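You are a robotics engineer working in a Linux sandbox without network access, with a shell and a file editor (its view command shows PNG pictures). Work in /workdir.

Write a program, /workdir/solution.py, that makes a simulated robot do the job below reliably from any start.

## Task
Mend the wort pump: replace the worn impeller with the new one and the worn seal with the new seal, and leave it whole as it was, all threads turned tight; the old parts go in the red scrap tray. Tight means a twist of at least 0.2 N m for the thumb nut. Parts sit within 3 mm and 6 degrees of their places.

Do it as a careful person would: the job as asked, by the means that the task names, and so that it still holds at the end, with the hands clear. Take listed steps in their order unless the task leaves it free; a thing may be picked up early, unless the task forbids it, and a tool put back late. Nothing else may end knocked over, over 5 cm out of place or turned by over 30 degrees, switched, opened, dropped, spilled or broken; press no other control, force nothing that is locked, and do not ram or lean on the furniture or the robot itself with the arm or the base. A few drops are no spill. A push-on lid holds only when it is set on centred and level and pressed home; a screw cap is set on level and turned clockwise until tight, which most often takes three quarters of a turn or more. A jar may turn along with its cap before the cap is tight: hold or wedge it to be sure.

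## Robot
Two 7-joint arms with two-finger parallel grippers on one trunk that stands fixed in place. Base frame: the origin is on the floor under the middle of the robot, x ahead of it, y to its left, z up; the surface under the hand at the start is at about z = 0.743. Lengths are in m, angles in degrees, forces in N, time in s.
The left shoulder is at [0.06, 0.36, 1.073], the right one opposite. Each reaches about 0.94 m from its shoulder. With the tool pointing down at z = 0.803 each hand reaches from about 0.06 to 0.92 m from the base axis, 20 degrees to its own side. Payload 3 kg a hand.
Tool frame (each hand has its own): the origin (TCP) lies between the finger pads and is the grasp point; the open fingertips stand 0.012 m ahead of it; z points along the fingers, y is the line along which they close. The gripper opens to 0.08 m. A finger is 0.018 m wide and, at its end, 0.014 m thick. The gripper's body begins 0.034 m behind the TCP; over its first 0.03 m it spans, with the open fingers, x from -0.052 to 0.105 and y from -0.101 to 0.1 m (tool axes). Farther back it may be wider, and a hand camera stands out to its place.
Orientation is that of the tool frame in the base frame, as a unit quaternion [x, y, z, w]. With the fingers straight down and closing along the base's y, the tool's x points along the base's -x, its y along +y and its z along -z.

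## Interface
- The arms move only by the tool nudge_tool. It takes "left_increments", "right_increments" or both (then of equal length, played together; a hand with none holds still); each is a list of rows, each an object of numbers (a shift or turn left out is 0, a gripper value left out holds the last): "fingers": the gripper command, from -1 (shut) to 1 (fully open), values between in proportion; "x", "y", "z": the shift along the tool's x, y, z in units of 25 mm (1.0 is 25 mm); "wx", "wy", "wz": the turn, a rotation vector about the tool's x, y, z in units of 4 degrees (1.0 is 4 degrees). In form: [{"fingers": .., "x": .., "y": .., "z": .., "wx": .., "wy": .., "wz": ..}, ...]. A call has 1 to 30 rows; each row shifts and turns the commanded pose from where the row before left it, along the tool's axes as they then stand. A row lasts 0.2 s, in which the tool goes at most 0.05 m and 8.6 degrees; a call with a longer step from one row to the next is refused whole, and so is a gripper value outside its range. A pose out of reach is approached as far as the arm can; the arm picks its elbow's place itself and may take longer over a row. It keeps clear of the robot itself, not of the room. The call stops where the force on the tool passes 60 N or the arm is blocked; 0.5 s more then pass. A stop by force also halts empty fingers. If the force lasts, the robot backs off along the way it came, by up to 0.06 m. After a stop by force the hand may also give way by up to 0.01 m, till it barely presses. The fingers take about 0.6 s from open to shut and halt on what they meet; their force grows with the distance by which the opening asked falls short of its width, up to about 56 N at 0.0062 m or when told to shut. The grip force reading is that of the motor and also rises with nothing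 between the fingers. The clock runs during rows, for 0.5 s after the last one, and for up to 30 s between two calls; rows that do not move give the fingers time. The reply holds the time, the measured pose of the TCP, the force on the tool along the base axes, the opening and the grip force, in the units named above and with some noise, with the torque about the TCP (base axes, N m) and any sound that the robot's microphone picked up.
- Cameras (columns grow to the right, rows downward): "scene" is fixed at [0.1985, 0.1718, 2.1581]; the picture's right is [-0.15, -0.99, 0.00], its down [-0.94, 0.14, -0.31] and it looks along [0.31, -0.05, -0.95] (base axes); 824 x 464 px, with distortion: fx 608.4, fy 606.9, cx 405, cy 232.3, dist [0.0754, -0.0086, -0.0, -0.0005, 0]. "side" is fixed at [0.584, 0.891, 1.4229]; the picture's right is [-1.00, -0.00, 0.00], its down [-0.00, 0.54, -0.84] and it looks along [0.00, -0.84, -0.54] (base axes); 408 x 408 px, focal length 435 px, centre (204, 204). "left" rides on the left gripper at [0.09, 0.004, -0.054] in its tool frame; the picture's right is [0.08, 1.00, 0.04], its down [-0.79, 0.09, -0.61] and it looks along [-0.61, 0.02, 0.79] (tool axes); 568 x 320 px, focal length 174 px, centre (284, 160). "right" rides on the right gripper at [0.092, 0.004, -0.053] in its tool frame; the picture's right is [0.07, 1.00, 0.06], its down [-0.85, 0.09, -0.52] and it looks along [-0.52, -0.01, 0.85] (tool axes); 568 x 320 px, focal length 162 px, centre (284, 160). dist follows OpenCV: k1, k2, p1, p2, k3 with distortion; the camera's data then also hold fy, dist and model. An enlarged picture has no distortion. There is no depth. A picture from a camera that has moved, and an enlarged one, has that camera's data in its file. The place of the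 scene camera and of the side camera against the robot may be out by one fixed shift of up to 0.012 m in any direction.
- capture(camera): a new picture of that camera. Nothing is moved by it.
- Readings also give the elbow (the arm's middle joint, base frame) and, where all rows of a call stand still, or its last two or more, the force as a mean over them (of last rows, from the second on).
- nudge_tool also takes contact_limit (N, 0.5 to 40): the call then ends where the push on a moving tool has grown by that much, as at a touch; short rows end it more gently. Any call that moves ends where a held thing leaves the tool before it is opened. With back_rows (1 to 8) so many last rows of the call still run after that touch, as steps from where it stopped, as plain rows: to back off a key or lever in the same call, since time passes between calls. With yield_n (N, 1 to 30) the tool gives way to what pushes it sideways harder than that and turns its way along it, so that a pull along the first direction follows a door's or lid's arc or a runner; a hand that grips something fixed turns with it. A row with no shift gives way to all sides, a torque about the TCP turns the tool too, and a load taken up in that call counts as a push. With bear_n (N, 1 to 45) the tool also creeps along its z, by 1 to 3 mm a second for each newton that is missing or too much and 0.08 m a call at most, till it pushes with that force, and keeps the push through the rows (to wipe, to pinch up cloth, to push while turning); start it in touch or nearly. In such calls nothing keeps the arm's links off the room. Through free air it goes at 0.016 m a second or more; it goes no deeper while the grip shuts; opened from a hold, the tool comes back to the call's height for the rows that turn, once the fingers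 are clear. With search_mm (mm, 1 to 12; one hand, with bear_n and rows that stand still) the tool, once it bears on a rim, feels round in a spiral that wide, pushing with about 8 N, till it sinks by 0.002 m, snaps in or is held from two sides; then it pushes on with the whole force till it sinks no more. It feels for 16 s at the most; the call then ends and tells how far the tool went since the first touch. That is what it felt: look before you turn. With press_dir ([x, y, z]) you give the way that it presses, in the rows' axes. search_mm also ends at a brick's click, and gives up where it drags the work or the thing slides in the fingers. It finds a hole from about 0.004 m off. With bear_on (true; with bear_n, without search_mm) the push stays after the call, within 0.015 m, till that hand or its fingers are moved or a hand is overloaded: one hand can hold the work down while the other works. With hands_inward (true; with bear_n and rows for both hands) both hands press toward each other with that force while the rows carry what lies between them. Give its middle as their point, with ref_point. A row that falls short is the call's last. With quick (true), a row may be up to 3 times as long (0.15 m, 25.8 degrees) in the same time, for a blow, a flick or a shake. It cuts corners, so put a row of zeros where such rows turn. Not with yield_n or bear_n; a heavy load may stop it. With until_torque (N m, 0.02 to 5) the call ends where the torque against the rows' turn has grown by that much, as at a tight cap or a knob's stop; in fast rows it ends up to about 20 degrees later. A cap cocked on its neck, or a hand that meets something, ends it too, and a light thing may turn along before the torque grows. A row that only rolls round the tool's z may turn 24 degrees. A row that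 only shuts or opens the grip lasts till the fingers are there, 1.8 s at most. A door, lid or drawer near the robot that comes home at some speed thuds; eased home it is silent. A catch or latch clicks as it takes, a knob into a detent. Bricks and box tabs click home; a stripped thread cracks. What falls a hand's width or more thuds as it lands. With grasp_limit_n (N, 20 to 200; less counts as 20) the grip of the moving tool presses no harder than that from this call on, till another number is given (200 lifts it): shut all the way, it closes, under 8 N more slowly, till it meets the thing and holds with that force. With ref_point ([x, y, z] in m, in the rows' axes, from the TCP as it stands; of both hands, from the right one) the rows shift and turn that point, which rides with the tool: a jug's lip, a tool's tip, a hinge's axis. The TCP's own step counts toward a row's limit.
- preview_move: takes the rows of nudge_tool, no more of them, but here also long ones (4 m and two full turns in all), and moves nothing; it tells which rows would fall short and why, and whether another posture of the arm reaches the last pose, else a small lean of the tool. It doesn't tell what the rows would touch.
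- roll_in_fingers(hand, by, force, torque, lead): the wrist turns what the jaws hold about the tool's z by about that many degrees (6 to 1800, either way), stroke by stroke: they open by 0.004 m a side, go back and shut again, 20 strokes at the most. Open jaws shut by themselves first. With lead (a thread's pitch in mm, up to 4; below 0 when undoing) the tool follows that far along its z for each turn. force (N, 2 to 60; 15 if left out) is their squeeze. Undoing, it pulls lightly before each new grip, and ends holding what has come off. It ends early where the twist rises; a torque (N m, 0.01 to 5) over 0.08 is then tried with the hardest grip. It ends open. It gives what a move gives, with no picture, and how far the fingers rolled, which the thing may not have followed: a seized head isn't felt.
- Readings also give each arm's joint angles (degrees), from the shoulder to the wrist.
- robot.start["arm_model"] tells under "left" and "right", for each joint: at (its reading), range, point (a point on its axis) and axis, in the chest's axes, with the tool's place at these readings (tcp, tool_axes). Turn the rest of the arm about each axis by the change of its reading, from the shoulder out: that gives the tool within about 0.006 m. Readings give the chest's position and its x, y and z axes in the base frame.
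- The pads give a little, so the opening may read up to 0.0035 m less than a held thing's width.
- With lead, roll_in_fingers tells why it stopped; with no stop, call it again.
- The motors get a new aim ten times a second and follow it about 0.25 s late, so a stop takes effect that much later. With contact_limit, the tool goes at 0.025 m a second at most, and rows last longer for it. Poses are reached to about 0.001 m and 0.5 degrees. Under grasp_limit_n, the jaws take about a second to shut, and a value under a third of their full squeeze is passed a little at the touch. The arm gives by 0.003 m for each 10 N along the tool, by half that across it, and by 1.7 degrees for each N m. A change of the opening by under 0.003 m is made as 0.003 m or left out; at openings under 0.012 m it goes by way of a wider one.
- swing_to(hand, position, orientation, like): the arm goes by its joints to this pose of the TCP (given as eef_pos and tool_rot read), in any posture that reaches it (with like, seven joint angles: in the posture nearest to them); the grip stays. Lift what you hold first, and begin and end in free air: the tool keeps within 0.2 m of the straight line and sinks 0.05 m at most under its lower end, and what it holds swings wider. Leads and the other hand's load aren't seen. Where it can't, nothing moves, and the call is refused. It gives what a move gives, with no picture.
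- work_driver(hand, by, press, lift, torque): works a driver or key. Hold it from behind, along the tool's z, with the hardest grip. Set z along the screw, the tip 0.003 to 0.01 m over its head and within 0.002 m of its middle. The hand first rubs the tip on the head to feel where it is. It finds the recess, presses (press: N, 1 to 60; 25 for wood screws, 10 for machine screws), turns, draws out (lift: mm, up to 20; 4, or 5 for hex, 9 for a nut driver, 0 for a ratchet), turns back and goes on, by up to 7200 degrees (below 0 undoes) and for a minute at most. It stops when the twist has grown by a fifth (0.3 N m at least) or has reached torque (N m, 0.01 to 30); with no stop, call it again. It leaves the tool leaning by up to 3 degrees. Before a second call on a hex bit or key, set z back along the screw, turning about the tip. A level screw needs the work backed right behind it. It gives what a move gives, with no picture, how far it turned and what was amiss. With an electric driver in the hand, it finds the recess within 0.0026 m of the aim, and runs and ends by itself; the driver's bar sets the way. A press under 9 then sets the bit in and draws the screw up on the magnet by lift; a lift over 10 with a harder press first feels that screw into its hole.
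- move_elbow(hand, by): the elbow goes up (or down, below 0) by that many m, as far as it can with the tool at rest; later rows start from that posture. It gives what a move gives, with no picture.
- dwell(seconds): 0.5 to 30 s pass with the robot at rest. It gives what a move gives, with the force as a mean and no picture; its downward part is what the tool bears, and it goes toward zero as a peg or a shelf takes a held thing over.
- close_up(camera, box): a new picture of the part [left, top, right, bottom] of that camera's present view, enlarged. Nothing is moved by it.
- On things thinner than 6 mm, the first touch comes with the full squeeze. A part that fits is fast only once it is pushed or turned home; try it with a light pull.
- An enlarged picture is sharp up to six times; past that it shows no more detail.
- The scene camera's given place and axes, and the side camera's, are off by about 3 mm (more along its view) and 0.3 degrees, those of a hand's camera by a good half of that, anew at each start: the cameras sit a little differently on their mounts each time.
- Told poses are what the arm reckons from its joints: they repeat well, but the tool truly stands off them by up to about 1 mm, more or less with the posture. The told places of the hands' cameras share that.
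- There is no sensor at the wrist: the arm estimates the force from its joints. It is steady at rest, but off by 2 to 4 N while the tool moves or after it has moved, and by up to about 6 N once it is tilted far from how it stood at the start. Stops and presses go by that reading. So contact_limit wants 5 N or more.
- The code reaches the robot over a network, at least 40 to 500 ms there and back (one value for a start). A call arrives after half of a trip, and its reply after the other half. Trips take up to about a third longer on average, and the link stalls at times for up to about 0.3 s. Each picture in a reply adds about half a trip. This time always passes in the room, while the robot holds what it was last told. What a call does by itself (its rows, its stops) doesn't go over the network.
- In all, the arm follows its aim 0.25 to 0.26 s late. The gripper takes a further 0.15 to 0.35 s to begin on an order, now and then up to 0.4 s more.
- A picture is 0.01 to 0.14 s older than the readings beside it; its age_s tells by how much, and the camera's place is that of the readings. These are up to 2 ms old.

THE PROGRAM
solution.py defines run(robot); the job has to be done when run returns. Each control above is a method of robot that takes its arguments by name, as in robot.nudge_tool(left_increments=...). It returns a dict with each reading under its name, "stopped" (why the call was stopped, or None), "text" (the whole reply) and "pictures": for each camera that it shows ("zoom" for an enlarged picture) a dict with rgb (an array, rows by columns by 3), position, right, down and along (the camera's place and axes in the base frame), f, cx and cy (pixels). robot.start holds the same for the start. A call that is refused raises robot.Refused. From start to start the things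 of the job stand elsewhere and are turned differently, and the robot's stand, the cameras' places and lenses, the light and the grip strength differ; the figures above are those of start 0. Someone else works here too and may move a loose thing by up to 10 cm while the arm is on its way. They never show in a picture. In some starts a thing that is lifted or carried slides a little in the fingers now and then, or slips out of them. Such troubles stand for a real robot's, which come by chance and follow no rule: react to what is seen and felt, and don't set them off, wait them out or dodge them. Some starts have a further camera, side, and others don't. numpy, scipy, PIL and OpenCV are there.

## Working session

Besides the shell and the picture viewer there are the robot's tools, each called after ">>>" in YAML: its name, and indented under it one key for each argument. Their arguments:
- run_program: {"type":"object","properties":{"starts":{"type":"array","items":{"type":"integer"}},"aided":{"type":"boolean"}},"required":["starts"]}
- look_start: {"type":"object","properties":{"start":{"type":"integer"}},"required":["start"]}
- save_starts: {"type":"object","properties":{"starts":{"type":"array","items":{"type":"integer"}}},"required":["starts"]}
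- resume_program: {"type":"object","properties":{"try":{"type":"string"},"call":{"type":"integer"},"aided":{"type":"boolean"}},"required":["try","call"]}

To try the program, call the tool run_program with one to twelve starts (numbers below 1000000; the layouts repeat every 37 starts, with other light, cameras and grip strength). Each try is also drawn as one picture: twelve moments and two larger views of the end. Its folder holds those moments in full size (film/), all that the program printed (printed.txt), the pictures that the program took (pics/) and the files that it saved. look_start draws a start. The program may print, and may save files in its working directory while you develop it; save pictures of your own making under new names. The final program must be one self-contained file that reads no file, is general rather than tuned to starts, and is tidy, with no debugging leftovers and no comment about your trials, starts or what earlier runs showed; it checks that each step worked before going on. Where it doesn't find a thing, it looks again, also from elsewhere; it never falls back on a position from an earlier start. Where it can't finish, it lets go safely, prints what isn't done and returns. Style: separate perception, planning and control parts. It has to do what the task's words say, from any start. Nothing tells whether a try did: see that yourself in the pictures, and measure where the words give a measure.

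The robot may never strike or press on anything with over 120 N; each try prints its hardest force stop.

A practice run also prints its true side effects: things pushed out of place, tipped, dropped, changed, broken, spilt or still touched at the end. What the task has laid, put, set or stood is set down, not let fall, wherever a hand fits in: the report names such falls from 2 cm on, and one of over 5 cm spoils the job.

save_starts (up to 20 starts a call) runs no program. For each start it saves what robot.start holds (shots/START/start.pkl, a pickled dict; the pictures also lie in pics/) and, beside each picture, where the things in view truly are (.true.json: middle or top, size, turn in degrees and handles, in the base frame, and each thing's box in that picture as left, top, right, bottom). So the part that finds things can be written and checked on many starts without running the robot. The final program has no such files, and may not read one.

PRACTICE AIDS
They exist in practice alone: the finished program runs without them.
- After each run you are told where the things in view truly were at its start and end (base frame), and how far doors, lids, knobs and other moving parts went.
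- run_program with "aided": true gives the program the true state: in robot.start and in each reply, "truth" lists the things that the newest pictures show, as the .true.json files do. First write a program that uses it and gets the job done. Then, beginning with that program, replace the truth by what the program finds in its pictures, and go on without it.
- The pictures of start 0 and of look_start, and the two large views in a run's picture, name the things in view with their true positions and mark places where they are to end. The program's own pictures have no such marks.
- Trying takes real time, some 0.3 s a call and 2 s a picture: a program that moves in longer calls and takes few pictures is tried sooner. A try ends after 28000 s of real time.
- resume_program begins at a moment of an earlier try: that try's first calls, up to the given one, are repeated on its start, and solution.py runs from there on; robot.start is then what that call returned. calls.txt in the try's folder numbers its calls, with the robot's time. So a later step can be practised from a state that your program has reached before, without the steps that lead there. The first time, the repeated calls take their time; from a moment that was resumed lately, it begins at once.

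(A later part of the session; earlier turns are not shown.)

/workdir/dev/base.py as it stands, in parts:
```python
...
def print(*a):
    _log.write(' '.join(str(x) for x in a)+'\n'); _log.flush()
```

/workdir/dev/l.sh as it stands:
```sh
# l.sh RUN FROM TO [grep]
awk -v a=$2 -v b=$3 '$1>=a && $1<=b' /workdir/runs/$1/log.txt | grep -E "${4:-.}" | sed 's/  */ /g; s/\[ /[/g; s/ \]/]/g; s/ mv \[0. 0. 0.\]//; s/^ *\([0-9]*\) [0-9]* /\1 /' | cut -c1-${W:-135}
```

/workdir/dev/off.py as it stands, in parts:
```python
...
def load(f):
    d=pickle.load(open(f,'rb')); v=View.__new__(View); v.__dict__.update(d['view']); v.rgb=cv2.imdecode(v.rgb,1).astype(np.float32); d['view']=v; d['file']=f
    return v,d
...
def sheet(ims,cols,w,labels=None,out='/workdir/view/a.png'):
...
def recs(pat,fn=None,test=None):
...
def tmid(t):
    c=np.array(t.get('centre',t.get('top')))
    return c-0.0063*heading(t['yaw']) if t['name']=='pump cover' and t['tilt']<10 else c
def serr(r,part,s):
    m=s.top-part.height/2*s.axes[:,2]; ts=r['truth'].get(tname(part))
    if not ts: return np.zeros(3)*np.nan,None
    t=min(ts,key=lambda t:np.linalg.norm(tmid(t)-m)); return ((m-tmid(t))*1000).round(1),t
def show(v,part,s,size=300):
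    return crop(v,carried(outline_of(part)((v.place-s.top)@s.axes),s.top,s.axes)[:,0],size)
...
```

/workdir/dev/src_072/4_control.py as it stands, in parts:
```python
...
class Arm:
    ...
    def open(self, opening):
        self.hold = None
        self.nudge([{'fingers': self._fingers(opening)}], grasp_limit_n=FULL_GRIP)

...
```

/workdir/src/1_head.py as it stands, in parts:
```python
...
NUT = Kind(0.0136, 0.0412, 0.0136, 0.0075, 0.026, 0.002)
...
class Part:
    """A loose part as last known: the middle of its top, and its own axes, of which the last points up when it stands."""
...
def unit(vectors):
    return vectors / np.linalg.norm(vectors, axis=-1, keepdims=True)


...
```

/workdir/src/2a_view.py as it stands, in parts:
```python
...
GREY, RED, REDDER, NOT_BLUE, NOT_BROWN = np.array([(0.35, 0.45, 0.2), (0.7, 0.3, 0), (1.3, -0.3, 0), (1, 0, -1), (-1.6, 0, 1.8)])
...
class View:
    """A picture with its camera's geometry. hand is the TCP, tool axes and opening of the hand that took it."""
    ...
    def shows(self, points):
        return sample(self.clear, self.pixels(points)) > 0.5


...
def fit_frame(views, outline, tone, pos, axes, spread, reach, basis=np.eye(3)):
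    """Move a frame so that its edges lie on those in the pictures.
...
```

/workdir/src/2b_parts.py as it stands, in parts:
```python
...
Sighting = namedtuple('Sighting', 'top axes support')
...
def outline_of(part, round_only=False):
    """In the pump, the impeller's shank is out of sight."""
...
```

```bash
cd /workdir && sh dev/l.sh 075_start45 761 1340 | awk 'NR%1==0' | cut -c1-120 | head -120
```

```text
761 accept False nut 2 [0.837 -0.05 0.76] tilt 0/0 ERR [149.4 -360.4 -135.2] search 0.00
786 accept False nut 2 [0.837 -0.05 0.76] tilt 0/0 ERR [149.4 -360.4 -135.2] search 0.00
796 accept True nut 2 [0.703 -0.058 0.747] tilt 78/0 ERR [203. -317.2 -7.5] mv [-146.8 6.4 -27.5] search 0.76
808 accept False nut 2 [0.703 -0.058 0.747] tilt 78/0 ERR [203. -317.2 -7.5] search 0.00
823 accept False nut 2 [0.703 -0.058 0.747] tilt 78/0 ERR [203. -317.2 -7.5] search 0.00
852 accept True nut 2 [1.022 0.063 0.747] tilt 78/0 ERR [333.6 -246.7 -147.5] mv [345. 120. 0.] search 0.69
861 accept False nut 2 [1.022 0.063 0.747] tilt 78/0 ERR [333.6 -246.7 -147.5] search 0.00
880 accept False nut 2 [1.022 0.063 0.747] tilt 78/0 ERR [333.6 -246.7 -147.5] search 0.00
901 accept False nut 2 [1.022 0.063 0.747] tilt 78/0 ERR [333.6 -246.7 -147.5] search 0.00
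978 accept True nut 2 [0.946 0.202 0.747] tilt 78/0 ERR [258.3 -107.8 -147.5] mv [-95.3 144.1 0.] search 0.69
989 accept False nut 2 [0.946 0.202 0.747] tilt 78/0 ERR [258.3 -107.8 -147.5] search 0.00
1002 accept False nut 2 [0.946 0.202 0.747] tilt 78/0 ERR [258.3 -107.8 -147.5] search 0.00
1027 accept False nut 2 [0.946 0.202 0.747] tilt 78/0 ERR [258.3 -107.8 -147.5] search 0.00
1127 accept True nut 2 [0.892 0.348 0.747] tilt 78/0 ERR [204.4 37.6 -147.5] mv [-63.9 117.3 0.] search 0.68
1137 accept False nut 2 [0.892 0.348 0.747] tilt 78/0 ERR [204.4 37.6 -147.5] search 0.00
1148 accept False nut 2 [0.892 0.348 0.747] tilt 78/0 ERR [204.4 37.6 -147.5] search 0.00
1175 accept False nut 2 [0.892 0.348 0.747] tilt 78/0 ERR [204.4 37.6 -147.5] search 0.00
1192 accept True nut 2 [0.583 0.374 0.747] tilt 78/77 ERR [-0.2 1.3 0.5] mv [-274.9 39.9 0.] search 0.95
1194 accept False nut 2 [0.583 0.374 0.747] tilt 78/77 ERR [-0.2 1.3 0.5] confirm 0.00
1205 accept False nut 2 [0.583 0.374 0.747] tilt 78/77 ERR [-0.2 1.3 0.5] search 0.00
1219 accept False nut 2 [0.583 0.374 0.747] tilt 78/77 ERR [-0.2 1.3 0.5] search 0.00
1249 accept False nut 2 [0.583 0.374 0.747] tilt 78/77 ERR [-0.2 1.3 0.5] search 0.00
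1252 accept True nut 2 [0.583 0.374 0.747] tilt 78/77 ERR [-0.2 1.2 0.5] mv [0. -0.1 0.] search 0.79
1252 TROUBLE the nut 2 could not be gripped
1255 ===== put nut 2 on
1257 accept False nut 2 [0.583 0.374 0.747] tilt 78/77 ERR [-0.2 1.2 0.5] confirm 0.00
1269 accept False nut 2 [0.583 0.374 0.747] tilt 78/77 ERR [-0.2 1.2 0.5] search 0.00
1283 accept False nut 2 [0.583 0.374 0.747] tilt 78/77 ERR [-0.2 1.2 0.5] search 0.00
1313 accept True nut 2 [1.023 0.275 0.747] tilt 78/0 ERR [334.6 -35.3 -147.5] mv [418.2 -121.3 0.] search 0.66
1322 accept False nut 2 [1.023 0.275 0.747] tilt 78/0 ERR [334.6 -35.3 -147.5] search 0.00
1333 accept False nut 2 [1.023 0.275 0.747] tilt 78/0 ERR [334.6 -35.3 -147.5] search 0.00
1337 TROUBLE cap reached
1337 TROUBLE cap reached
```

```bash
cd /workdir && cat src/2b_parts.py
```

```text
# ---- Outlines of the parts at scale 1, from the middle of their tops: the round edges and those that show the yaw.

def side_on(eye):
    """Whether the eye is too low to make out a part's top. From as near as the holding hand, less height will do."""
    return unit(eye)[2] < (0.4 if np.linalg.norm(eye) > 0.119 else -0.05)


def knob_edges(eye):
    """Seen from low down, the far edge is that of the knob's smaller top face."""
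    edges = cylinder(0.0138, -0.002, -0.0137, eye, 1)
    if abs(eye[2]) > np.hypot(*eye[:2]):
        return edges
    return np.vstack([edges[edges[:, 0, 2] < -0.0021], arc(0.0122, 0, 1, bearing(eye) + 110, 140)])


def nut_edges(eye):
    return [knob_edges(eye), unhidden(cylinder(0.0075, -0.018, -0.0412, eye), eye, 0.0138, (-0.002, -0.0137))], []


def cover_edges(eye):
    """From above it shows the inlet's bore, and from below the drum's mouth."""
    hole, z = STUD_CIRCLE * heading(0.0), -0.058 if eye[2] > -0.06 else -0.0665
    lug = np.vstack([arc(0.0032, z, middle=hole), arc(LUG_R, z, 0, -120, 240, hole)]
                    + [straight((0.031, y, z), (0.045, y, z)) for y in (-0.008, 0.008)])
    flank = 0.008 * unit(np.cross(heading(0.0), eye + 0.053 * UP))
    limbs = np.vstack([carried(lug, np.zeros(3), about_z(angle)) for angle in STUD_ANGLES]
                      + [straight(side + (0.032, 0, -0.053), side + (0.07, 0, -0.053)) for side in (flank, -flank)])
    inlet, limbs = (unhidden(edges, eye, 0.03, np.linspace(-0.0357, -0.066, 7))
                    for edges in (cylinder(INLET_R, 0, -0.0357, eye), limbs))
    if side_on(eye):
        return [inlet[::2], cylinder(0.03, -0.0357, -0.0665, eye)[::2]] + [arc(0.0255, z, 1)] * (z < -0.06), [limbs[::3]]
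    body, limbs = (unhidden(edges, eye, INLET_R, np.linspace(0, -0.035, 8)) for edges in (arc(0.0302, -0.0357), limbs))
    return [arc(BORE_R, 0, 1), body[::2]], [limbs]


def impeller_edges(eye):
    """From above it shows its hub and vanes, from the side its disc and shank, and from below its foot."""
    toward, disc = bearing(eye), cylinder(0.0226, -0.01, -0.0115, eye)
    shank = unhidden(cylinder(0.0155, -0.0116, -0.0412, eye), eye, 0.0226, (-0.01, -0.0115))
    if unit(eye)[2] < -0.4:
        disc = unhidden(disc, eye, 0.0155, np.linspace(-0.012, -0.0412, 8))
        return [arc(0.0036, -0.0412, 1), arc(0.0155, -0.0412, 0, toward - 80, 160)[::2], disc[::2], shank[::2]], []
    if side_on(eye):
        return [arc(0.0226, z, 0, toward - 80, 160)[::3] for z in (-0.009, -0.0115)] + [shank[shank[:, 0, 2] < -0.012]], []
    spine = np.array([(0.0065, 0, 0), (0.0115, 0.0006, 0), (0.0165, 0.0036, 0), (0.0202, 0.0092, 0)]) @ about_z(23)
    vane = np.vstack([straight(a + 0.0011 * out, b + 0.0011 * out, -out) for a, b in zip(spine, spine[1:])
                      for out in heading(bearing(b - a) + np.array([-90, 90]))])
    return ([arc(0.0032, 0.003, 1), arc(0.0065, 0.003, -1), disc[::2], shank[::2]],
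            [carried(vane, np.zeros(3), about_z(angle)) for angle in range(0, 360, 60)])


def seal_edges(eye):
    return [cylinder(0.030, -0.0007, -0.0043, eye, 1), arc(0.0252, -0.0007, -1, bearing(eye) - 85, 170),
            arc(0.0252, -0.0043, -1, bearing(eye) + 95, 170)], []


def finger_edges(opening):
    """Where the black pads meet the light fingers, in the tool frame."""
    seams = [((0.0111, 0.008, -0.004), (0.0106, 0.0081, 0.009)), ((0.0079, 0.0067, -0.0071), (-0.0061, 0.0067, -0.0071))]
    return np.vstack([straight(*[(x, 0.0003 + sign * (opening / 2 + y), z) for x, y, z in seam], (0, sign, 0), 0.0007)
                      for seam in seams for sign in (-1, 1)])


EDGES = {NUT: nut_edges, COVER: cover_edges, IMPELLER: impeller_edges, SEAL: seal_edges}

Sighting = namedtuple('Sighting', 'top axes support')


def scaled(outline, scale):
    return lambda eye: outline(eye / scale) * np.array([[scale], [1], [1]])


def outline_of(part, round_only=False):
    """In the pump, the impeller's shank is out of sight."""
    def outline(eye):
        round_edges, others = EDGES[part.kind](eye)
        edges = np.vstack(round_edges + ([] if round_only else others))
        return edges[edges[:, 0, 2] > -0.0116] if part.kind is IMPELLER and part.fitted else edges
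    return scaled(outline, part.scale)


def yaws_of(part, axes):
    """The turns about its own axis that are worth trying. A fallen cover has one of the lugs beside its outlet on top."""
    if part.kind is COVER:
        return range(0, 360, 2) if axes[2, 2] > 0 else (-65, -58, -51, 51, 58, 65)
    return range(0, 60, 4) if part.kind is IMPELLER else (0,)


def tone_of(part, place):
    """The new seal is blue. The worn one is brown: warmer than the pump's steel, and duller than the wood and the tray."""
    if part.kind is SEAL and part.worn:
        return NOT_BROWN if np.linalg.norm(place - part.seat.top) < 0.08 else REDDER
    return NOT_BLUE if part.kind is SEAL else RED


def box_of_shifts(reaches, step):
    ticks = [step * np.arange(-round(reach / step), round(reach / step) + 1) for reach in reaches]
    return np.stack(np.meshgrid(*ticks), axis=-1).reshape(-1, 3)


def distinct_best(scores, points, count, spacing):
    """The indices of the highest scores whose points lie apart."""
    chosen = []
    for index in np.argsort(scores)[::-1]:
        if np.all(np.linalg.norm(points[chosen] - points[index], axis=1) >= spacing):
            chosen.append(index)
        if len(chosen) == count:
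            break
    return chosen


def find_part(view, part, stances, shifts, spread, basis=np.eye(3), any_yaw=True):
    """Sightings of the part from among these stances (top, axes), each tried at these shifts; the best first.

    Worn vanes still tell the yaw, but are not in shape enough for the fine fit.
    """
    rough, whole, fine = (outline_of(part, round_only) for round_only in (any_yaw, False, part.worn))
    guesses = []
    for top, axes in stances:
        scores = contrast(view, rough, tone_of(part, top), top, axes, shifts)
        guesses += [(scores[i], top + shifts[i], axes) for i in distinct_best(scores, shifts, 2, 0.005)]
    sightings = []
    keys = np.array([[*top, *0.03 * axes[:, 2]] for _, top, axes in guesses])
    for _, top, axes in (guesses[i] for i in distinct_best([guess[0] for guess in guesses], keys, 4, 0.005)):
        tone = tone_of(part, top)
        if any_yaw:
            nudges = box_of_shifts((0.001, 0.001, 0), 0.001)
            axes = max((axes @ about_z(yaw) for yaw in yaws_of(part, axes)),
                       key=lambda turned: contrast(view, whole, tone, top, turned, nudges).max())
        sightings.append(Sighting(*fit_frame([view], fine, tone, top, axes, spread, 0.002, basis)))
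    return sorted(sightings, key=lambda sighting: -sighting.support)


def find_resting(view, part, tilt, place, reach):
    """Sightings of the part at rest with this tilt on the level surface through this place, within reach of it."""
    tile = min(reach, max(0.03, view.depth(place) / 20))
    middles = place + part.rise(tilt) * UP + box_of_shifts((reach - tile / 2, reach - tile / 2, 0), 2 * tile)
    middles = [middle for middle in middles if view.shows(middle + box_of_shifts((tile, tile, 0), tile)).any()]
    turn, play = (360, 0) if tilt % 180 == 0 else (6, 3) if part.kind is COVER else (10, 0)
    slants = [about_z(way) @ about(heading(90.0), -tilt) for way in range(0, 360, turn)]
    stances = [(middle + at(axes[:, 2], 0) * part.height / 2, axes) for middle, axes in product(middles, slants)]
    return find_part(view, part, stances, box_of_shifts((tile, tile, 0), 0.0015), (0.003, 0.003, 0, play, play, 3))


def find_drawn(view, part):
    """Sightings of a part that was drawn some way out of its seat and stuck there."""
    stances = [(part.seat.top + rise * UP, np.eye(3)) for rise in np.arange(0.008, 0.05, 0.003)]
    sightings = find_part(view, part, stances, box_of_shifts((0.002, 0.002, 0), 0.001), (0.001, 0.001, 0.003, 2, 2, 3))
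    return [sighting for sighting in sightings if sighting.top[2] > part.seat.top[2] + 0.005]


def find_ring(view, part, top, floors):
    """Sightings of a seal near this point. If it lies level about as high as one of the floors, it is taken to be on that."""
    slants = [np.eye(3)] + [about(way, tilt) for way in heading(np.arange(0, 360, 30)) for tilt in (12, 24)]
    sightings = find_part(view, part, [(top, axes) for axes in slants], box_of_shifts((0.024, 0.024, 0.009), 0.003),
                          (0.004, 0.004, 0.004, 10, 10, 0), any_yaw=False)
    for index, (top, axes, support) in enumerate(sightings):
        z = min(floors + part.height, key=lambda z: abs(z - top[2]))
        if abs(z - top[2]) < 0.005 and axes[2, 2] > 0.997:
            sightings[index] = Sighting(view.at_height(top, z), np.eye(3), support)
    return sightings


def find_held(view, part, top, axes):
    """Sightings of a part between the fingers, where it may have slid or swung a little from this place."""
    pos, tool, _ = view.hand
    swings = [about(tool[:, 1], angle) for angle in range(-30, 31, 6)]
    spread = (0.003, 0.003, 0.003, 8, 8, 0) if part.kind is SEAL else (0.003, 0.0003, 0.003, 0, 5 * (part.kind is not COVER), 2)
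    return find_part(view, part, [(pos + swing @ (top - pos), swing @ axes) for swing in swings],
                     box_of_shifts((0.009, 0, 0.009), 0.001) @ tool.T, spread, tool, any_yaw=False)


def camera_error(view):
    """How far a hand's camera truly sits from its told place, in tool axes, judged by the open fingers; or None."""
    pos, axes, opening = view.hand
    view.hand = None
    shifts = box_of_shifts((0.007,) * 3, 0.001)
    shift = shifts[contrast(view, lambda eye: finger_edges(opening), GREY, pos, axes, shifts).argmax()]
    seen, _, support = fit_frame([view], lambda eye: finger_edges(opening), GREY, pos + shift, axes,
                                 (0.005, 0.005, 0.005, 0, 0, 0), 0.0015)
    return (pos - seen) @ axes if support > 0.75 else None


# ---- The pump, the tray and the table.

def pump_from(knobs):
    """The pump whose studs lie nearest to these three knobs, the knobs in the studs' order, and the misfit."""
    studs = (STUD_CIRCLE * heading(STUD_ANGLES)) @ [1, 1j, 0]
    fits = []
    for order in permutations(knobs):
        places = np.array(order) @ [1, 1j, 0]
        turn, middle = np.polyfit(studs, places, 1)
        foot = np.array([middle.real, middle.imag, np.mean(order, axis=0)[2] - NUT_SEATED_Z * abs(turn)])
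        fits.append((Pump(foot, abs(turn), np.angle(turn, deg=True)), order, np.abs(middle + turn * studs - places).max()))
    return min(fits, key=lambda fit: fit[2])


def head_outline(pump):
    """The knobs and the inlet of the closed pump, from the top of the inlet."""
    def outline(eye):
        knobs = STUD_CIRCLE * heading(STUD_ANGLES) + (NUT_SEATED_Z - COVER_Z) * UP
        return np.vstack([arc(BORE_R, 0, 1)] + [carried(knob_edges(eye - knob), knob, np.eye(3)) for knob in knobs])
    return scaled(outline, pump.scale)


def pump_candidates(view):
    """Pumps that three dark knobs round a dark bore suggest, the likeliest first."""
    step = 0.002
    grid = level_grid(at(WORK_MIDDLE, ROUGH_TABLE_Z + NUT_SEATED_Z - 0.007), WORK_REACH, step)
    slope = np.array(np.gradient(sample(view.tones @ RED, view.pixels(grid)))) * view.shows(grid)
    slope /= np.hypot(*slope) + 0.04

    def roundness(radius):
        return sum(np.roll(way[0] * slope[0] + way[1] * slope[1], -np.round(radius / step * way[:2]).astype(int), (0, 1))
                   for way in heading(np.arange(0, 360, 15))) / 24

    knob, bore, places = roundness(NUT.radius), roundness(BORE_R).ravel(), grid.reshape(-1, 3)
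    scales, outlets = (values.ravel() for values in np.meshgrid(np.arange(0.86, 1.15, 0.02), np.arange(-180, 180, 1.5)))
    studs = STUD_CIRCLE * scales[:, None, None] * heading(outlets[:, None] + STUD_ANGLES)
    found = []
    for index in distinct_best(bore, places, 60, 0.01):
        inlet = view.at_height(places[index], ROUGH_TABLE_Z + COVER_Z)
        scores = sample(knob, (inlet + studs - grid[0, 0])[..., 1::-1] / step)
        scores = scores.sum(axis=1) + scores.min(axis=1) + bore[index]
        best = scores.argmax()
        found.append((scores[best], Pump(inlet - COVER_Z * scales[best] * UP, scales[best], outlets[best])))
    return [pump for _, pump in sorted(found, key=lambda entry: -entry[0])[:3]]


def measure_pump(views, pump, reach, depth):
    """The pump and the tops of its nuts, from a guess that may be off by reach, and by depth in height; or None."""
    def fit(outline, guess, reach):
        shifts = box_of_shifts((reach, reach, min(reach, depth)), 0.002)
        scores = sum(contrast(view, outline, RED, guess, np.eye(3), shifts) for view in views)
        spread = (0.003, 0.003, depth, 0, 0, 0)
        return Sighting(*fit_frame(views, outline, RED, guess + shifts[scores.argmax()], np.eye(3), spread, 0.002))

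    knobs = pump.studs(NUT_SEATED_Z)
    for step_reach in (reach, 0.004):
        seen = [fit(scaled(knob_edges, pump.scale), knob, step_reach) for knob in knobs]
        pump, knobs, misfit = pump_from([sighting.top for sighting in seen])
    inlet = fit(outline_of(Part('cover', COVER, pump.scale), True), pump.axis(COVER_Z), 0.002)
    if misfit > 0.0015 or np.mean([sighting.support for sighting in seen + [inlet]]) < 0.45:
        return None
    return Pump(at(pump.foot, inlet.top[2] - COVER_Z * pump.scale), pump.scale, pump.outlet), list(knobs)


def fixed_camera_error(view, rough, pump):
    """How far the camera that saw the rough pump in this view sits from its told place."""
    seen, _, _ = fit_frame([view], head_outline(pump), RED, rough.axis(COVER_Z), about_z(pump.outlet),
                           (0.005, 0.005, 0.005, 0, 0, 1), 0.003)
    return pump.axis(COVER_Z) - seen


def table_round(pump):
    return level_grid(pump.foot - [0.1, 0, 0], (0.18, 0.45), 0.01)


def hues(view, pump):
    """The picture's two colour differences, red to green and green to blue, less those of the table round the pump."""
    tones = cv2.GaussianBlur(view.tones, (0, 0), 0.7)
    hue, table = tones[..., :2] - tones[..., 1:], table_round(pump)
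    return hue - np.median(sample(hue, view.pixels(table))[view.shows(table)], axis=0)


def find_changes(before, view, z, step=0.004):
    """Places at this height where a fixed camera's picture has changed over about a part's width, the most changed first."""
    grid = level_grid(at(WORK_MIDDLE, z), WORK_REACH, step)
    change = cv2.GaussianBlur(np.log((view.rgb + 40) / (before.rgb + 40)), (0, 0), 1.2)
    change = np.linalg.norm((change - np.median(change, axis=(0, 1))) @ ANY_TONE, axis=-1).astype(np.float32)
    share = ndimage.gaussian_filter(1.0 * (sample(change, view.pixels(grid)) * view.shows(grid) > 0.12), 0.01 / step)
    peaks = (share > 0.25) & (share == ndimage.maximum_filter(share, 7))
    return grid[peaks][distinct_best(share[peaks], grid[peaks], 20, 0.025)]


def red_columns(view, pump, grid):
    """For points on the table: how red the picture is both there and at the height of the tray's rim, and if it shows them."""
    redness, shown = hues(view, pump)[..., 0], view.shows(grid) & view.shows(grid + TRAY_H * UP)
    return shown * np.minimum(*(sample(redness, view.pixels(grid + z * UP)) for z in (0.003, TRAY_H))), shown


def find_tray(view, pump, step=0.003):
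    """The red tray, or None."""
    grid = level_grid(at(WORK_MIDDLE, pump.foot[2]), WORK_REACH, step)
    redness, _ = red_columns(view, pump, grid)
    level = ndimage.minimum_filter(redness, 12).max()
    blobs, count = ndimage.label(ndimage.binary_opening(redness > max(0.55 * level, 0.15), np.ones((3, 3))))
    if not count:
        return None
    red = blobs == np.bincount(blobs[blobs > 0]).argmax()
    middle, sides, yaw = cv2.minAreaRect(grid[red][:, :2].astype(np.float32))
    if not (0.08 < min(sides) and max(sides) < 0.25 and red.sum() * step ** 2 > 0.8 * sides[0] * sides[1]):
        return None
    return Tray(at(middle, pump.foot[2] + TRAY_FLOOR), yaw + 90 * (sides[1] > sides[0]), max(sides), min(sides))


def find_tray_again(view, pump, tray, step=0.003):
    """The tray near its known place, or None. It may be partly hidden."""
    grid, patch = level_grid(at(tray.middle, pump.foot[2]), 0.24, step), level_grid(np.zeros(3), 0.15, step)
    redness, shown = red_columns(view, pump, grid)
    votes, fits = (np.clip((redness - np.median(redness[shown])) / 0.15 - 0.8, -0.5, 1) * shown).astype(np.float32), []
    for yaw in tray.yaw + np.arange(-90, 90, 3):
        beyond = (np.abs(patch @ about_z(yaw))[..., :2] - [tray.length / 2, tray.width / 2]).max(axis=-1)
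        shape = np.where(beyond < 0, 1, -1 * (beyond < 0.02)) / (beyond < 0).sum()
        scores = cv2.filter2D(votes, -1, shape, borderType=cv2.BORDER_CONSTANT)
        scores -= 0.3 * apart(grid, tray.middle) + 0.001 * abs(yaw - tray.yaw)
        fits.append((scores.max(), yaw, grid.reshape(-1, 3)[scores.argmax()]))
    score, yaw, middle = max(fits, key=lambda fit: fit[0])
    return tray._replace(middle=middle + TRAY_FLOOR * UP, yaw=yaw) if score > 0.35 else None


def map_table(views, pump, known):
    """Places well inside the table's edges, and posts (x, y, top, radius) for whatever stands on it besides the known.

    Space is empty where any camera sees the table's wood through it.
    """
    step, heights = 0.015, np.arange(0, 0.3, 0.015)
    grid = level_grid(at(WORK_MIDDLE, pump.foot[2]), WORK_REACH, step)
    space = grid[:, :, None] + heights[:, None] * UP
    empty = np.zeros(space.shape[:3], bool)
    for view in views:
        hue = hues(view, pump)
        wood = (np.abs(hue[..., 0]) < 0.11) & (hue.sum(axis=-1) > -0.15) & (view.tones[..., 0] > np.log(50))
        empty |= view.shows(space) & (sample(ndimage.uniform_filter(wood.astype(np.float32), 4), view.pixels(space)) > 0.9)
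    patches, _ = ndimage.label(ndimage.binary_opening(empty[:, :, 0]))
    bare = patches == np.bincount(patches[patches > 0]).argmax()
    table = cv2.fillConvexPoly(np.zeros(bare.shape, np.uint8), cv2.convexHull(np.argwhere(bare.T).astype(np.int32)), 1)
    inside = ndimage.distance_transform_edt(np.pad(table, 1))[1:-1, 1:-1] * step
    tops = np.where(empty.any(axis=2), heights[empty.argmax(axis=2)], heights[-1])
    tops = np.minimum(tops, 0.07 + 3 * step * ndimage.distance_transform_edt(tops > 0))
    standing = ndimage.binary_opening((tops > 0) & (inside > 0.02), np.ones((2, 2)))
    hidden = np.zeros(bare.shape, bool)
    for *top, radius in known:
        shade = np.linspace(top, views[0].at_height(np.array(top), pump.foot[2]), 5)
        hidden |= apart(grid[:, :, None], shade).min(axis=2) < radius + 0.025
    standing &= ~hidden
    posts = np.column_stack([grid[standing] + tops[standing, None] * UP, np.full(standing.sum(), 0.6 * step)])
    return grid[bare & (inside > 0.11)], posts
```

```bash
cd /workdir && cat src/2a_view.py; cat dev/pic.py; python3 dev/pic.py 400 3 075_start45:1194 075_start45:1192 075_start45:1257 075_start45:1252 075_start45:474
```

```text
# ======================================================================================================
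# Perception
# ======================================================================================================

# Weights on log red, green and blue: in these tones the wanted things stand out dark.
GREY, RED, REDDER, NOT_BLUE, NOT_BROWN = np.array([(0.35, 0.45, 0.2), (0.7, 0.3, 0), (1.3, -0.3, 0), (1, 0, -1), (-1.6, 0, 1.8)])
# Brightness and, stressed, the two colour differences: for edges that may show in any of them.
ANY_TONE = np.array([GREY, [1.5, -1.5, 0], [0.6, 0.6, -1.2]]).T


class View:
    """A picture with its camera's geometry. hand is the TCP, tool axes and opening of the hand that took it."""

    def __init__(self, picture, error=0.0, hand=None):
        self.rgb = np.asarray(picture['rgb'], np.float32)
        self.place = np.asarray(picture['position']) + error
        self.axes = np.array([picture['right'], picture['down'], picture['along']])
        self.focal = np.array([picture['f'], picture.get('fy', picture['f'])])
        self.centre = np.array([picture['cx'], picture['cy']]) - 0.5
        self.dist = np.array(picture.get('dist', np.zeros(5)), float)
        self.hand = hand

    def depth(self, points):
        return (points - self.place) @ self.axes[2]

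    def pixel_size(self, point):
        return max(self.depth(point), 0.02) / self.focal[0]

    def pixels(self, points):
        local = (points - self.place) @ self.axes.T
        flat = local[..., :2] / np.maximum(local[..., 2:], 1e-3)
        if self.dist.any():
            k1, k2, p1, p2, k3 = self.dist
            r2 = np.minimum((flat * flat).sum(axis=-1, keepdims=True), 1.5)
            flat = flat * (1 + k1 * r2 + k2 * r2 ** 2 + k3 * r2 ** 3 + 2 * flat @ [[p2], [p1]]) + r2 * [p2, p1]
        return flat * self.focal + self.centre

    def at_height(self, point, z):
        """Where the line of sight through the point has this height."""
        return self.place + (point - self.place) * (z - self.place[2]) / (point[2] - self.place[2])

    @cached_property
    def tones(self):
        """Log colours: their differences do not depend on the light."""
        return np.log(cv2.GaussianBlur(self.rgb, (0, 0), 0.9) + 12)

    @cached_property
    def slopes(self):
        smooth, level = (cv2.GaussianBlur(self.rgb, (0, 0), blur) for blur in (0.9, 4))
        return [np.gradient(smooth, axis=axis) / (level + 20) for axis in (1, 0)]

    @cached_property
    def clear(self):
        """1 where the picture is not covered by the hand's own fingers or palm."""
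        mask = np.ones(self.rgb.shape[:2], np.float32)
        if self.hand:
            pos, axes, opening = self.hand
            blocks = [[(x, y, -0.034) for x in (-0.2, 0.022) for y in (-0.11, 0.11)]]
            for outline in (((0, 0.012), (0.015, 0.012), (0, -0.007), (0.016, -0.007)),
                            ((0.002, -0.007), (0.016, -0.007), (0.012, -0.034), (0.033, -0.034))):
                blocks += [[(x, sign * (opening / 2 + y), z) for x in (-0.01, 0.01) for y, z in outline]
                           for sign in (-1, 1)]
            for block in blocks:
                corners = self.pixels(pos + np.array(block) @ axes.T)
                cv2.fillConvexPoly(mask, cv2.convexHull(np.round(corners).astype(np.int32)), 0)
        return cv2.erode(mask, np.ones((5, 5), np.uint8), borderValue=0)

    def shows(self, points):
        return sample(self.clear, self.pixels(points)) > 0.5


def sample(image, pixels):
    """The image's values at these pixel coordinates."""
    grid = np.atleast_2d(pixels).astype(np.float32)
    values = cv2.remap(image, grid.reshape(-1, *grid.shape[-2:]), None, cv2.INTER_LINEAR, borderMode=cv2.BORDER_REPLICATE)
    return values.reshape(pixels.shape[:-1] + image.shape[2:])


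def level_grid(middle, reach, step):
    """Points on a level square, or with two reaches an oblong, round the middle."""
    x, y = (np.arange(-half, half + step / 2, step) for half in np.broadcast_to(reach, 2))
    return middle + np.stack(np.broadcast_arrays(x[:, None], y, 0.0), axis=-1)


# ---- Edges. Each has a point, a direction along the edge and one toward its lighter side (zero if not known).

def arc(radius, z, lighter=0, start=0, span=360, middle=0.0):
    """A level arc; lighter is 1 if the outside is the lighter, -1 if the inside is."""
    count = int(max(np.radians(span) * radius / 0.0015, span / 15, 1))
    angles = start + span * (np.arange(count) + 0.5) / count
    return np.stack([middle + radius * heading(angles) + z * UP, heading(angles + 90), lighter * heading(angles)], axis=1)


def straight(a, b, lighter=(0, 0, 0), step=0.0015):
    a, b = np.array(a, float), np.array(b, float)
    count = int(max(np.linalg.norm(b - a) / step, 1))
    points = a + (b - a) * ((np.arange(count) + 0.5) / count)[:, None]
    return np.stack(np.broadcast_arrays(points, unit(b - a), np.array(lighter, float)), axis=1)


def cylinder(radius, top, bottom, eye, lighter=0):
    """The outline of an upright cylinder as seen from the eye."""
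    toward, half = bearing(eye), np.degrees(np.arccos(min(radius / np.hypot(*eye[:2]), 0.99)))
    near, far = (toward - half, 2 * half), (toward + half, 360 - 2 * half)
    sides = [straight(radius * out + top * UP, radius * out + bottom * UP, lighter * out)
             for out in heading(toward + np.array([-half, half]))]
    return np.vstack([arc(radius, top, lighter, *(far if eye[2] > top else near)),
                      arc(radius, bottom, lighter, *(near if eye[2] > bottom else far))] + sides)


def unhidden(edges, eye, radius, heights):
    """The edges that are not behind level discs of this radius at these heights."""
    for z in heights:
        share = (z - edges[:, 0, 2]) / (eye[2] - edges[:, 0, 2])
        crossing = edges[:, 0] + share[:, None] * (eye - edges[:, 0])
        edges = edges[(share < 1e-6) | (share > 1) | (apart(crossing, (0, 0)) > radius + 0.001)]
    return edges


def carried(edges, pos, axes):
    """Edges given in a frame, in the base frame."""
    return edges @ axes.T + np.array([pos, np.zeros(3), np.zeros(3)])


def contrast(view, outline, tone, pos, axes, shifts):
    """How well an outline, roughly placed, shows at each of these shifts; 1 at best."""
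    edges = carried(outline((view.place - pos) @ axes), pos, axes)
    edges = edges[::max(len(edges) // max(40, 20000 // len(shifts)), 1)]
    across = unit(np.cross(edges[:, 1], edges[:, 0] - view.place)) * max(0.0011, view.pixel_size(pos))
    side = np.sign((across * edges[:, 2]).sum(axis=1))
    one, other = (view.pixels(edges[:, 0] + sign * across + shifts[:, None]) for sign in (1, -1))
    step = sample(view.tones, one) - sample(view.tones, other)
    step = np.where(side, side * (step @ tone), np.linalg.norm(step @ ANY_TONE, axis=-1) - 0.1)
    return (np.tanh(step / 0.2) * sample(view.clear, one)).mean(axis=1)


def match_edges(view, edges, tone, reach):
    """The best edge in the picture within reach (pixels) of each: its pixel, normal, weight and distance."""
    pixel = view.pixels(edges[:, 0])
    along, lighter = (view.pixels(edges[:, 0] + 1e-4 * edges[:, i]) - pixel for i in (1, 2))
    normal = unit(along[:, ::-1] * [1, -1] + 1e-12)
    side = np.sign((lighter * normal).sum(axis=1))[:, None]
    offsets = np.arange(-reach - 0.5, reach + 0.6, 0.25)
    probes = pixel[:, None] + offsets[:, None] * normal[:, None]
    slope = sum(sample(view.slopes[i], probes) * normal[:, i, None, None] for i in (0, 1))
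    strength = np.where(side, side * (slope @ tone), np.linalg.norm(slope @ ANY_TONE, axis=-1))
    peaks = (strength[:, 1:-1] >= strength[:, 2:]) & (strength[:, 1:-1] > strength[:, :-2])
    merit = peaks * strength[:, 1:-1] * (1 - 0.5 * (offsets[1:-1] / reach) ** 2)
    distance = offsets[1:-1][merit.argmax(axis=1)]
    weight = np.clip((merit.max(axis=1) - 0.008) / 0.025, 0, 1) * view.shows(edges[:, 0])
    return pixel + distance[:, None] * normal, normal, weight, np.abs(distance)


def fit_frame(views, outline, tone, pos, axes, spread, reach, basis=np.eye(3)):
    """Move a frame so that its edges lie on those in the pictures.

    outline(eye) gives the edges seen from that place, both in the frame. spread is how far the frame may be off:
    three shifts and three turns, along the basis. Returns the frame and the share of its edges that was found.
    """
    spread = np.concatenate([spread[:3], np.radians(spread[3:])])
    change = np.zeros(6)

    def frame(change):
        shift, turn = (change * spread).reshape(2, 3) @ basis.T
        return pos + shift, Rotation.from_rotvec(turn).as_matrix() @ axes

    def matches(reach):
        here, turned = frame(change)
        for view in views:
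            edges = outline((view.place - here) @ turned)
            reach_px = max(reach / view.pixel_size(here), 2)
            yield (view, edges[:, 0], reach_px) + match_edges(view, carried(edges, here, turned), tone, reach_px)

    def misfit(change, found):
        here, turned = frame(change)
        errors = [0.3 * change]
        for view, points, reach_px, pixel, normal, weight, _ in found:
            off = ((view.pixels(here + points @ turned.T) - pixel) * normal).sum(axis=1) / (0.3 * reach_px)
            errors.append(np.sign(off) * np.sqrt(weight * np.log1p(off * off)))
        return np.concatenate(errors)

    for step_reach in np.geomspace(reach, 0.0006, 5):
        change = least_squares(misfit, change, args=(list(matches(step_reach)),), method='lm', xtol=1e-4).x
    here, turned = frame(change)
    found = seen = 0
    for view, points, _, _, _, weight, distance in matches(0.002):
        found += (weight * (distance < max(0.0005 / view.pixel_size(here), 1.3))).sum()
        seen += max(view.shows(here + points @ turned.T).sum(), 0.7 * len(points))
    return here, turned, found / seen


# pic.py WIDTH COLS RUN:CALL[:l,t,r,b] ...
exec(open('/workdir/dev/off.py').read())
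ims=[];labs=[]
for a in sys.argv[3:]:
    run,call,*box=a.split(':'); m=picmap('/workdir/runs/'+run); c=min(m,key=lambda c:abs(c-int(call))); im=cv2.imread(m[c])[:,:,::-1]
    if box: l,t,r,b=map(int,box[0].split(',')); im=im[t:b,l:r]
    ims.append(255*(im/255)**0.8); labs.append(f'{run}:{c}')
sheet(ims,int(sys.argv[2]),int(sys.argv[1]),labs)
```

View /workdir/view/a.png

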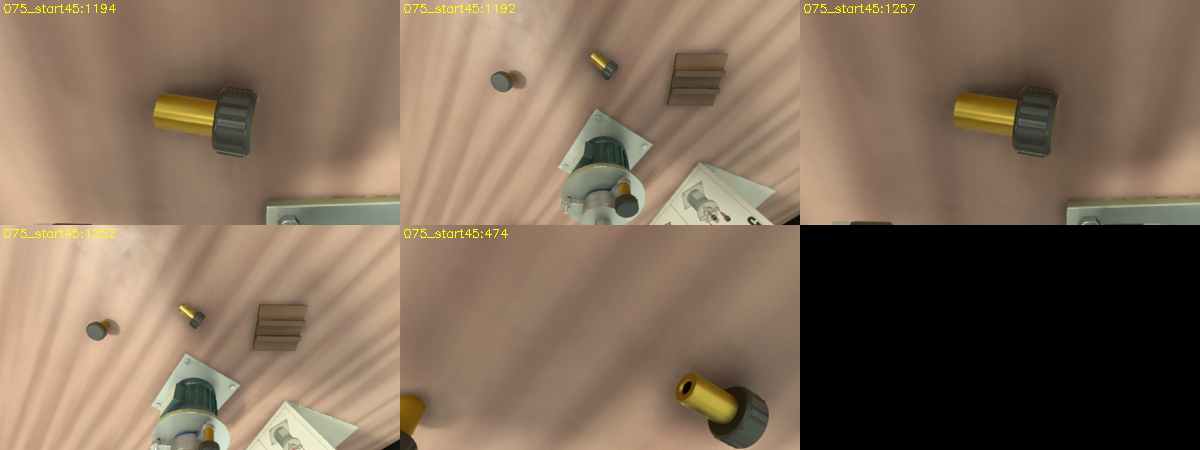

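```bash
cd /workdir && cat > dev/t_a.py <<'E'
exec(open('/workdir/dev/off.py').read())
ims=[];labs=[]
for r in recs('075_start45',None,lambda r:r['call'] in (1194,1257,1192) or 475<=r['call']<=486):
    if r['fn']!='find_resting': print(r['call'],r['fn'],np.round(r['out'][:6],3).tolist() if r['fn']=='find_changes' else ''); continue
    v,part,*a=r['args']; kw=r.get('kw')
    print(r['call'],r['fn'],[np.round(x,3) for x in a],[(round(s.support,2),serr(r,part,s)[0].tolist()) for s in r['out'][:2]])
    if r['call'] in (1194,) or (r['call']<480 and len(ims)<8): ims.append(show(v,part,r['out'][0])); labs.append(r['call'])
sheet(ims,4,300,labs)
E
python3 dev/t_a.py | head -50
```

```text
478 find_changes [[0.848, -0.05, 0.761], [0.728, 0.11, 0.761], [0.584, 0.362, 0.761], [0.704, 0.27, 0.761], [0.8, 0.294, 0.761], [0.504, 0.254, 0.761]]
479 find_resting [np.int64(0), array([0.584, 0.362, 0.736]), np.float64(0.04)] [(np.float64(0.5), [6.4, -7.6, 8.8]), (np.float64(0.32), [12.8, -5.7, 8.8])]
479 find_resting [np.float64(77.5), array([0.584, 0.362, 0.736]), np.float64(0.04)] [(np.float64(0.57), [-0.1, -0.8, 0.5]), (np.float64(0.54), [13.6, -4.3, 0.5])]
479 find_resting [np.int64(180), array([0.584, 0.362, 0.736]), np.float64(0.04)] [(np.float64(0.51), [10.9, 1.3, 8.8]), (np.float64(0.46), [11.1, -5.6, 8.8])]
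480 find_resting [np.int64(0), array([0.688, 0.438, 0.736]), np.float64(0.04)] [(np.float64(0.38), [143.8, 70.6, 8.8]), (np.float64(0.27), [116.0, 43.8, 8.8])]
480 find_resting [np.float64(77.5), array([0.688, 0.438, 0.736]), np.float64(0.04)] [(np.float64(0.49), [132.8, 106.9, 0.5]), (np.float64(0.42), [92.9, 65.3, 0.5])]
480 find_resting [np.int64(180), array([0.688, 0.438, 0.736]), np.float64(0.04)] [(np.float64(0.27), [89.0, 58.2, 8.8]), (np.float64(0.24), [113.6, 35.4, 8.8])]
481 find_resting [np.int64(0), array([0.72 , 0.47 , 0.736]), np.float64(0.04)] [(np.float64(0.31), [142.9, 72.1, 8.8]), (np.float64(0.27), [145.5, 74.4, 8.8])]
481 find_resting [np.float64(77.5), array([0.72 , 0.47 , 0.736]), np.float64(0.04)] [(np.float64(0.4), [132.5, 106.9, 0.5]), (np.float64(0.39), [132.6, 106.9, 0.5])]
481 find_resting [np.int64(180), array([0.72 , 0.47 , 0.736]), np.float64(0.04)] [(np.float64(0.3), [149.7, 83.3, 8.8]), (np.float64(0.23), [117.7, 107.0, 8.8])]
482 find_resting [np.int64(0), array([0.752, 0.318, 0.736]), np.float64(0.04)] [(np.float64(0.57), [54.2, -5.9, -139.2]), (np.float64(0.51), [147.9, -14.2, 8.8])]
482 find_resting [np.float64(77.5), array([0.752, 0.318, 0.736]), np.float64(0.04)] [(np.float64(0.44), [65.1, 3.7, -147.5]), (np.float64(0.4), [136.5, -16.9, 0.5])]
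482 find_resting [np.int64(180), array([0.752, 0.318, 0.736]), np.float64(0.04)] [(np.float64(0.52), [61.9, 1.7, -139.2]), (np.float64(0.4), [67.4, 9.5, -139.2])]
483 find_resting [np.int64(0), array([0.8  , 0.294, 0.736]), np.float64(0.04)] [(np.float64(0.35), [78.8, -45.7, -139.2]), (np.float64(0.26), [70.2, 9.0, -139.2])]
483 find_resting [np.float64(77.5), array([0.8  , 0.294, 0.736]), np.float64(0.04)] [(np.float64(0.34), [71.3, -0.3, -147.5]), (np.float64(0.33), [76.4, 0.9, -147.5])]
483 find_resting [np.int64(180), array([0.8  , 0.294, 0.736]), np.float64(0.04)] [(np.float64(0.36), [95.5, -22.1, -139.2]), (np.float64(0.27), [79.5, -37.4, -139.2])]
484 find_resting [np.int64(0), array([0.82 , 0.262, 0.736]), np.float64(0.04)] [(np.float64(0.25), [91.2, -78.5, -139.2]), (np.float64(0.21), [115.5, -41.5, -139.2])]
484 find_resting [np.float64(77.5), array([0.82 , 0.262, 0.736]), np.float64(0.04)] [(np.float64(0.39), [94.5, -32.8, -147.5]), (np.float64(0.32), [94.3, -22.7, -147.5])]
484 find_resting [np.int64(180), array([0.82 , 0.262, 0.736]), np.float64(0.04)] [(np.float64(0.35), [95.6, -22.6, -139.2]), (np.float64(0.3), [100.6, -28.0, -139.2])]
485 find_resting [np.int64(0), array([0.728, 0.11 , 0.736]), np.float64(0.04)] [(np.float64(0.03), [5.1, -161.9, -139.2]), (np.float64(0.02), [10.2, -192.0, -139.2])]
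485 find_resting [np.float64(77.5), array([0.728, 0.11 , 0.736]), np.float64(0.04)] [(np.float64(0.06), [16.4, -212.9, -147.5]), (np.float64(0.06), [204.0, -168.9, -7.5])]
485 find_resting [np.int64(180), array([0.728, 0.11 , 0.736]), np.float64(0.04)] [(np.float64(0.02), [18.6, -237.1, -139.2]), (np.float64(0.02), [17.1, -227.7, -139.2])]
486 find_resting [np.int64(0), array([ 0.752, -0.062,  0.736]), np.float64(0.04)] [(np.float64(0.41), [216.1, -295.6, 0.8]), (np.float64(0.17), [229.2, -345.5, 0.8])]
486 find_resting [np.float64(77.5), array([ 0.752, -0.062,  0.736]), np.float64(0.04)] [(np.float64(0.43), [216.2, -349.9, -7.5]), (np.float64(0.24), [213.3, -286.1, -7.5])]
486 find_resting [np.int64(180), array([ 0.752, -0.062,  0.736]), np.float64(0.04)] [(np.float64(0.22), [73.8, -408.6, -139.2]), (np.float64(0.19), [86.6, -370.0, -139.2])]
1192 find_resting [np.int64(0), array([0.616, 0.337, 0.736]), np.float64(0.14)] [(np.float64(1.0), [-0.2, 0.6, 0.8]), (np.float64(0.65), [20.7, -15.4, -139.2])]
1192 find_resting [np.float64(77.5), array([0.616, 0.337, 0.736]), np.float64(0.14)] [(np.float64(0.95), [-0.2, 1.3, 0.5]), (np.float64(0.93), [-0.2, 1.2, 0.5])]
1194 find_resting [np.float64(77.5), array([0.583, 0.374, 0.736]), np.float64(0.025)] [(np.float64(0.46), [-0.1, 1.0, 0.5]), (np.float64(0.42), [-0.5, 1.3, 0.5])]
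1194 find_resting [np.int64(0), array([0.583, 0.374, 0.736]), np.float64(0.025)] [(np.float64(0.22), [-13.3, -3.4, 8.8]), (np.float64(0.22), [11.3, 2.2, 8.8])]
1194 find_resting [np.int64(180), array([0.583, 0.374, 0.736]), np.float64(0.025)] [(np.float64(0.23), [8.4, 14.1, 8.8]), (np.float64(0.2), [7.3, 21.0, 8.8])]
1257 find_resting [np.float64(77.5), array([0.583, 0.374, 0.736]), np.float64(0.025)] [(np.float64(0.47), [-0.1, 0.8, 0.5]), (np.float64(0.47), [-0.1, 0.8, 0.5])]
1257 find_resting [np.int64(0), array([0.583, 0.374, 0.736]), np.float64(0.025)] [(np.float64(0.23), [-13.1, -3.6, 8.8]), (np.float64(0.22), [11.6, 2.2, 8.8])]
1257 find_resting [np.int64(180), array([0.583, 0.374, 0.736]), np.float64(0.025)] [(np.float64(0.24), [8.4, 13.4, 8.8]), (np.float64(0.19), [7.2, 20.9, 8.8])]
```

View /workdir/view/a.png

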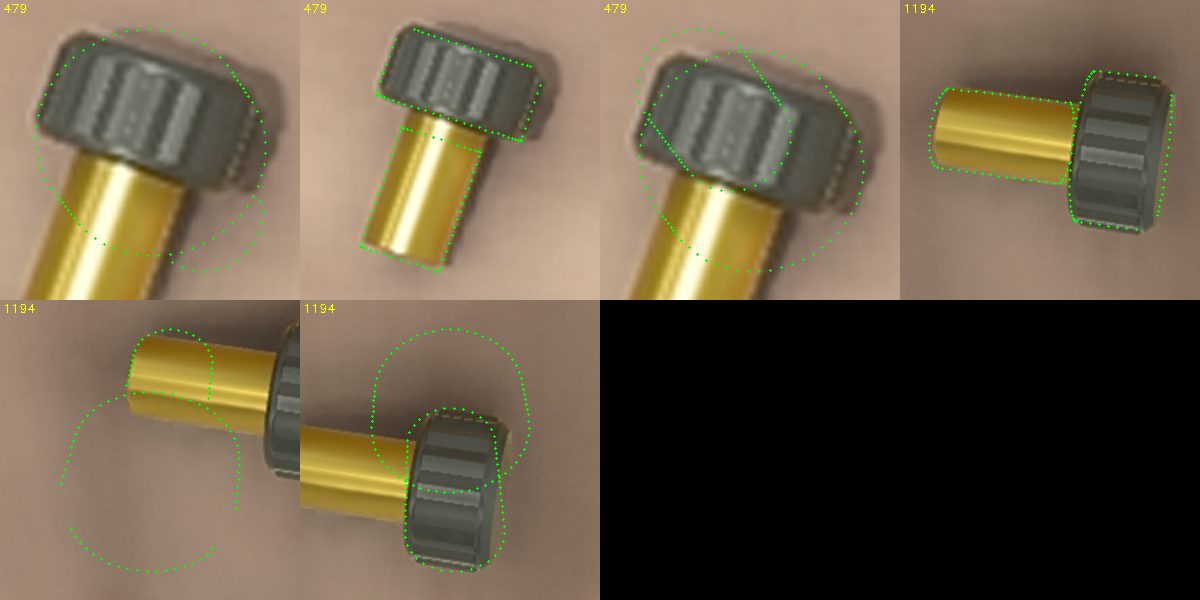

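```bash
cd /workdir && cat > dev/t_nut1.py <<'E'
exec(open('/workdir/dev/off.py').read())
out=[]
def test(r): return r['name'] and r['name'].startswith('nut') and abs(r['args'][2]-77.5)<1
for r in recs('0[4-7]*',('find_resting',),test):
    v,part,tilt,place,reach=r['args']
    ts=[t for t in r['truth'].get('thumb nut',[]) if abs(t['tilt']-77)<4 and np.abs(tmid(t)-place)[:2].max()<reach and v.shows(tmid(t))]
    if not ts: continue
    good=[s for s in r['out'] if np.abs(serr(r,part,s)[0][:2]).max()<4 and serr(r,part,s)[1] is ts[0]]
    if good:
        s=good[0]; eye=(v.place-s.top)@s.axes
        v2=View.__new__(View); v2.__dict__.update({k:x for k,x in v.__dict__.items() if k not in('tones','slopes','clear')}); d=dict(v2.__dict__); d['rgb']=d['rgb'].astype(np.uint8)
        out.append((r['id'],d,part.scale,s.top,s.axes,s.support))
pickle.dump(out,open('/tmp/lying.pkl','wb')); print(len(out))
E
time python3 dev/t_nut1.py; cat > dev/t_nut2.py <<'E'
exec(open('/workdir/dev/off.py').read())
D=pickle.load(open('/tmp/lying.pkl','rb')); S=[]
for i,d,k,top,axes,sup in D:
    v=View.__new__(View); v.__dict__.update(d); v.rgb=v.rgb.astype(np.float32); S.append((i,v,Part('nut 1',NUT,k),top,axes))
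def ev(show_=False):
    R=[]
    for i,v,p,top,axes in S:
        s=Sighting(*fit_frame([v],outline_of(p),RED,top,axes,(0.003,0.003,0,0,0,3),0.002)); eye=(v.place-s.top)@s.axes
        R.append((s.support,i,round(float(unit(eye)[2]),2),round(float(np.linalg.norm(eye)),2),v,p,s))
    R.sort(key=lambda r:r[0]); a=np.array([r[0] for r in R])
    print(np.percentile(a,[0,5,10,25,50,75]).round(2),[(round(float(r[0]),2),*r[1:4]) for r in R[:5]])
    if show_: 
        seen=set(); R=[r for r in R if not (r[1][:7] in seen or seen.add(r[1][:7]))]
        sheet([show(r[4],r[5],r[6]) for r in R[:8]],4,300,[f'{r[0]:.2f} {r[1:4]}' for r in R[:8]])
if __name__=='__main__' and len(sys.argv)==1: ev(True)
E
python3 dev/t_nut2.py
```

```text
Traceback (most recent call last):
  File "/workdir/dev/t_nut1.py", line 4, in <module>
    for r in recs('0[4-7]*',('find_resting',),test):
             ~~~~^^^^^^^^^^^^^^^^^^^^^^^^^^^^^^^^^^
  File "<string>", line 73, in recs
  File "<string>", line 62, in unplain
  File "<string>", line 62, in <genexpr>
  File "<string>", line 54, in unplain
KeyError: 577

real	0m0.585s
user	0m0.568s
sys	0m0.059s
Traceback (most recent call last):
  File "/workdir/dev/t_nut2.py", line 2, in <module>
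    D=pickle.load(open('/tmp/lying.pkl','rb')); S=[]
                  ~~~~^^^^^^^^^^^^^^^^^^^^^^^
FileNotFoundError: [Errno 2] No such file or directory: '/tmp/lying.pkl'
```

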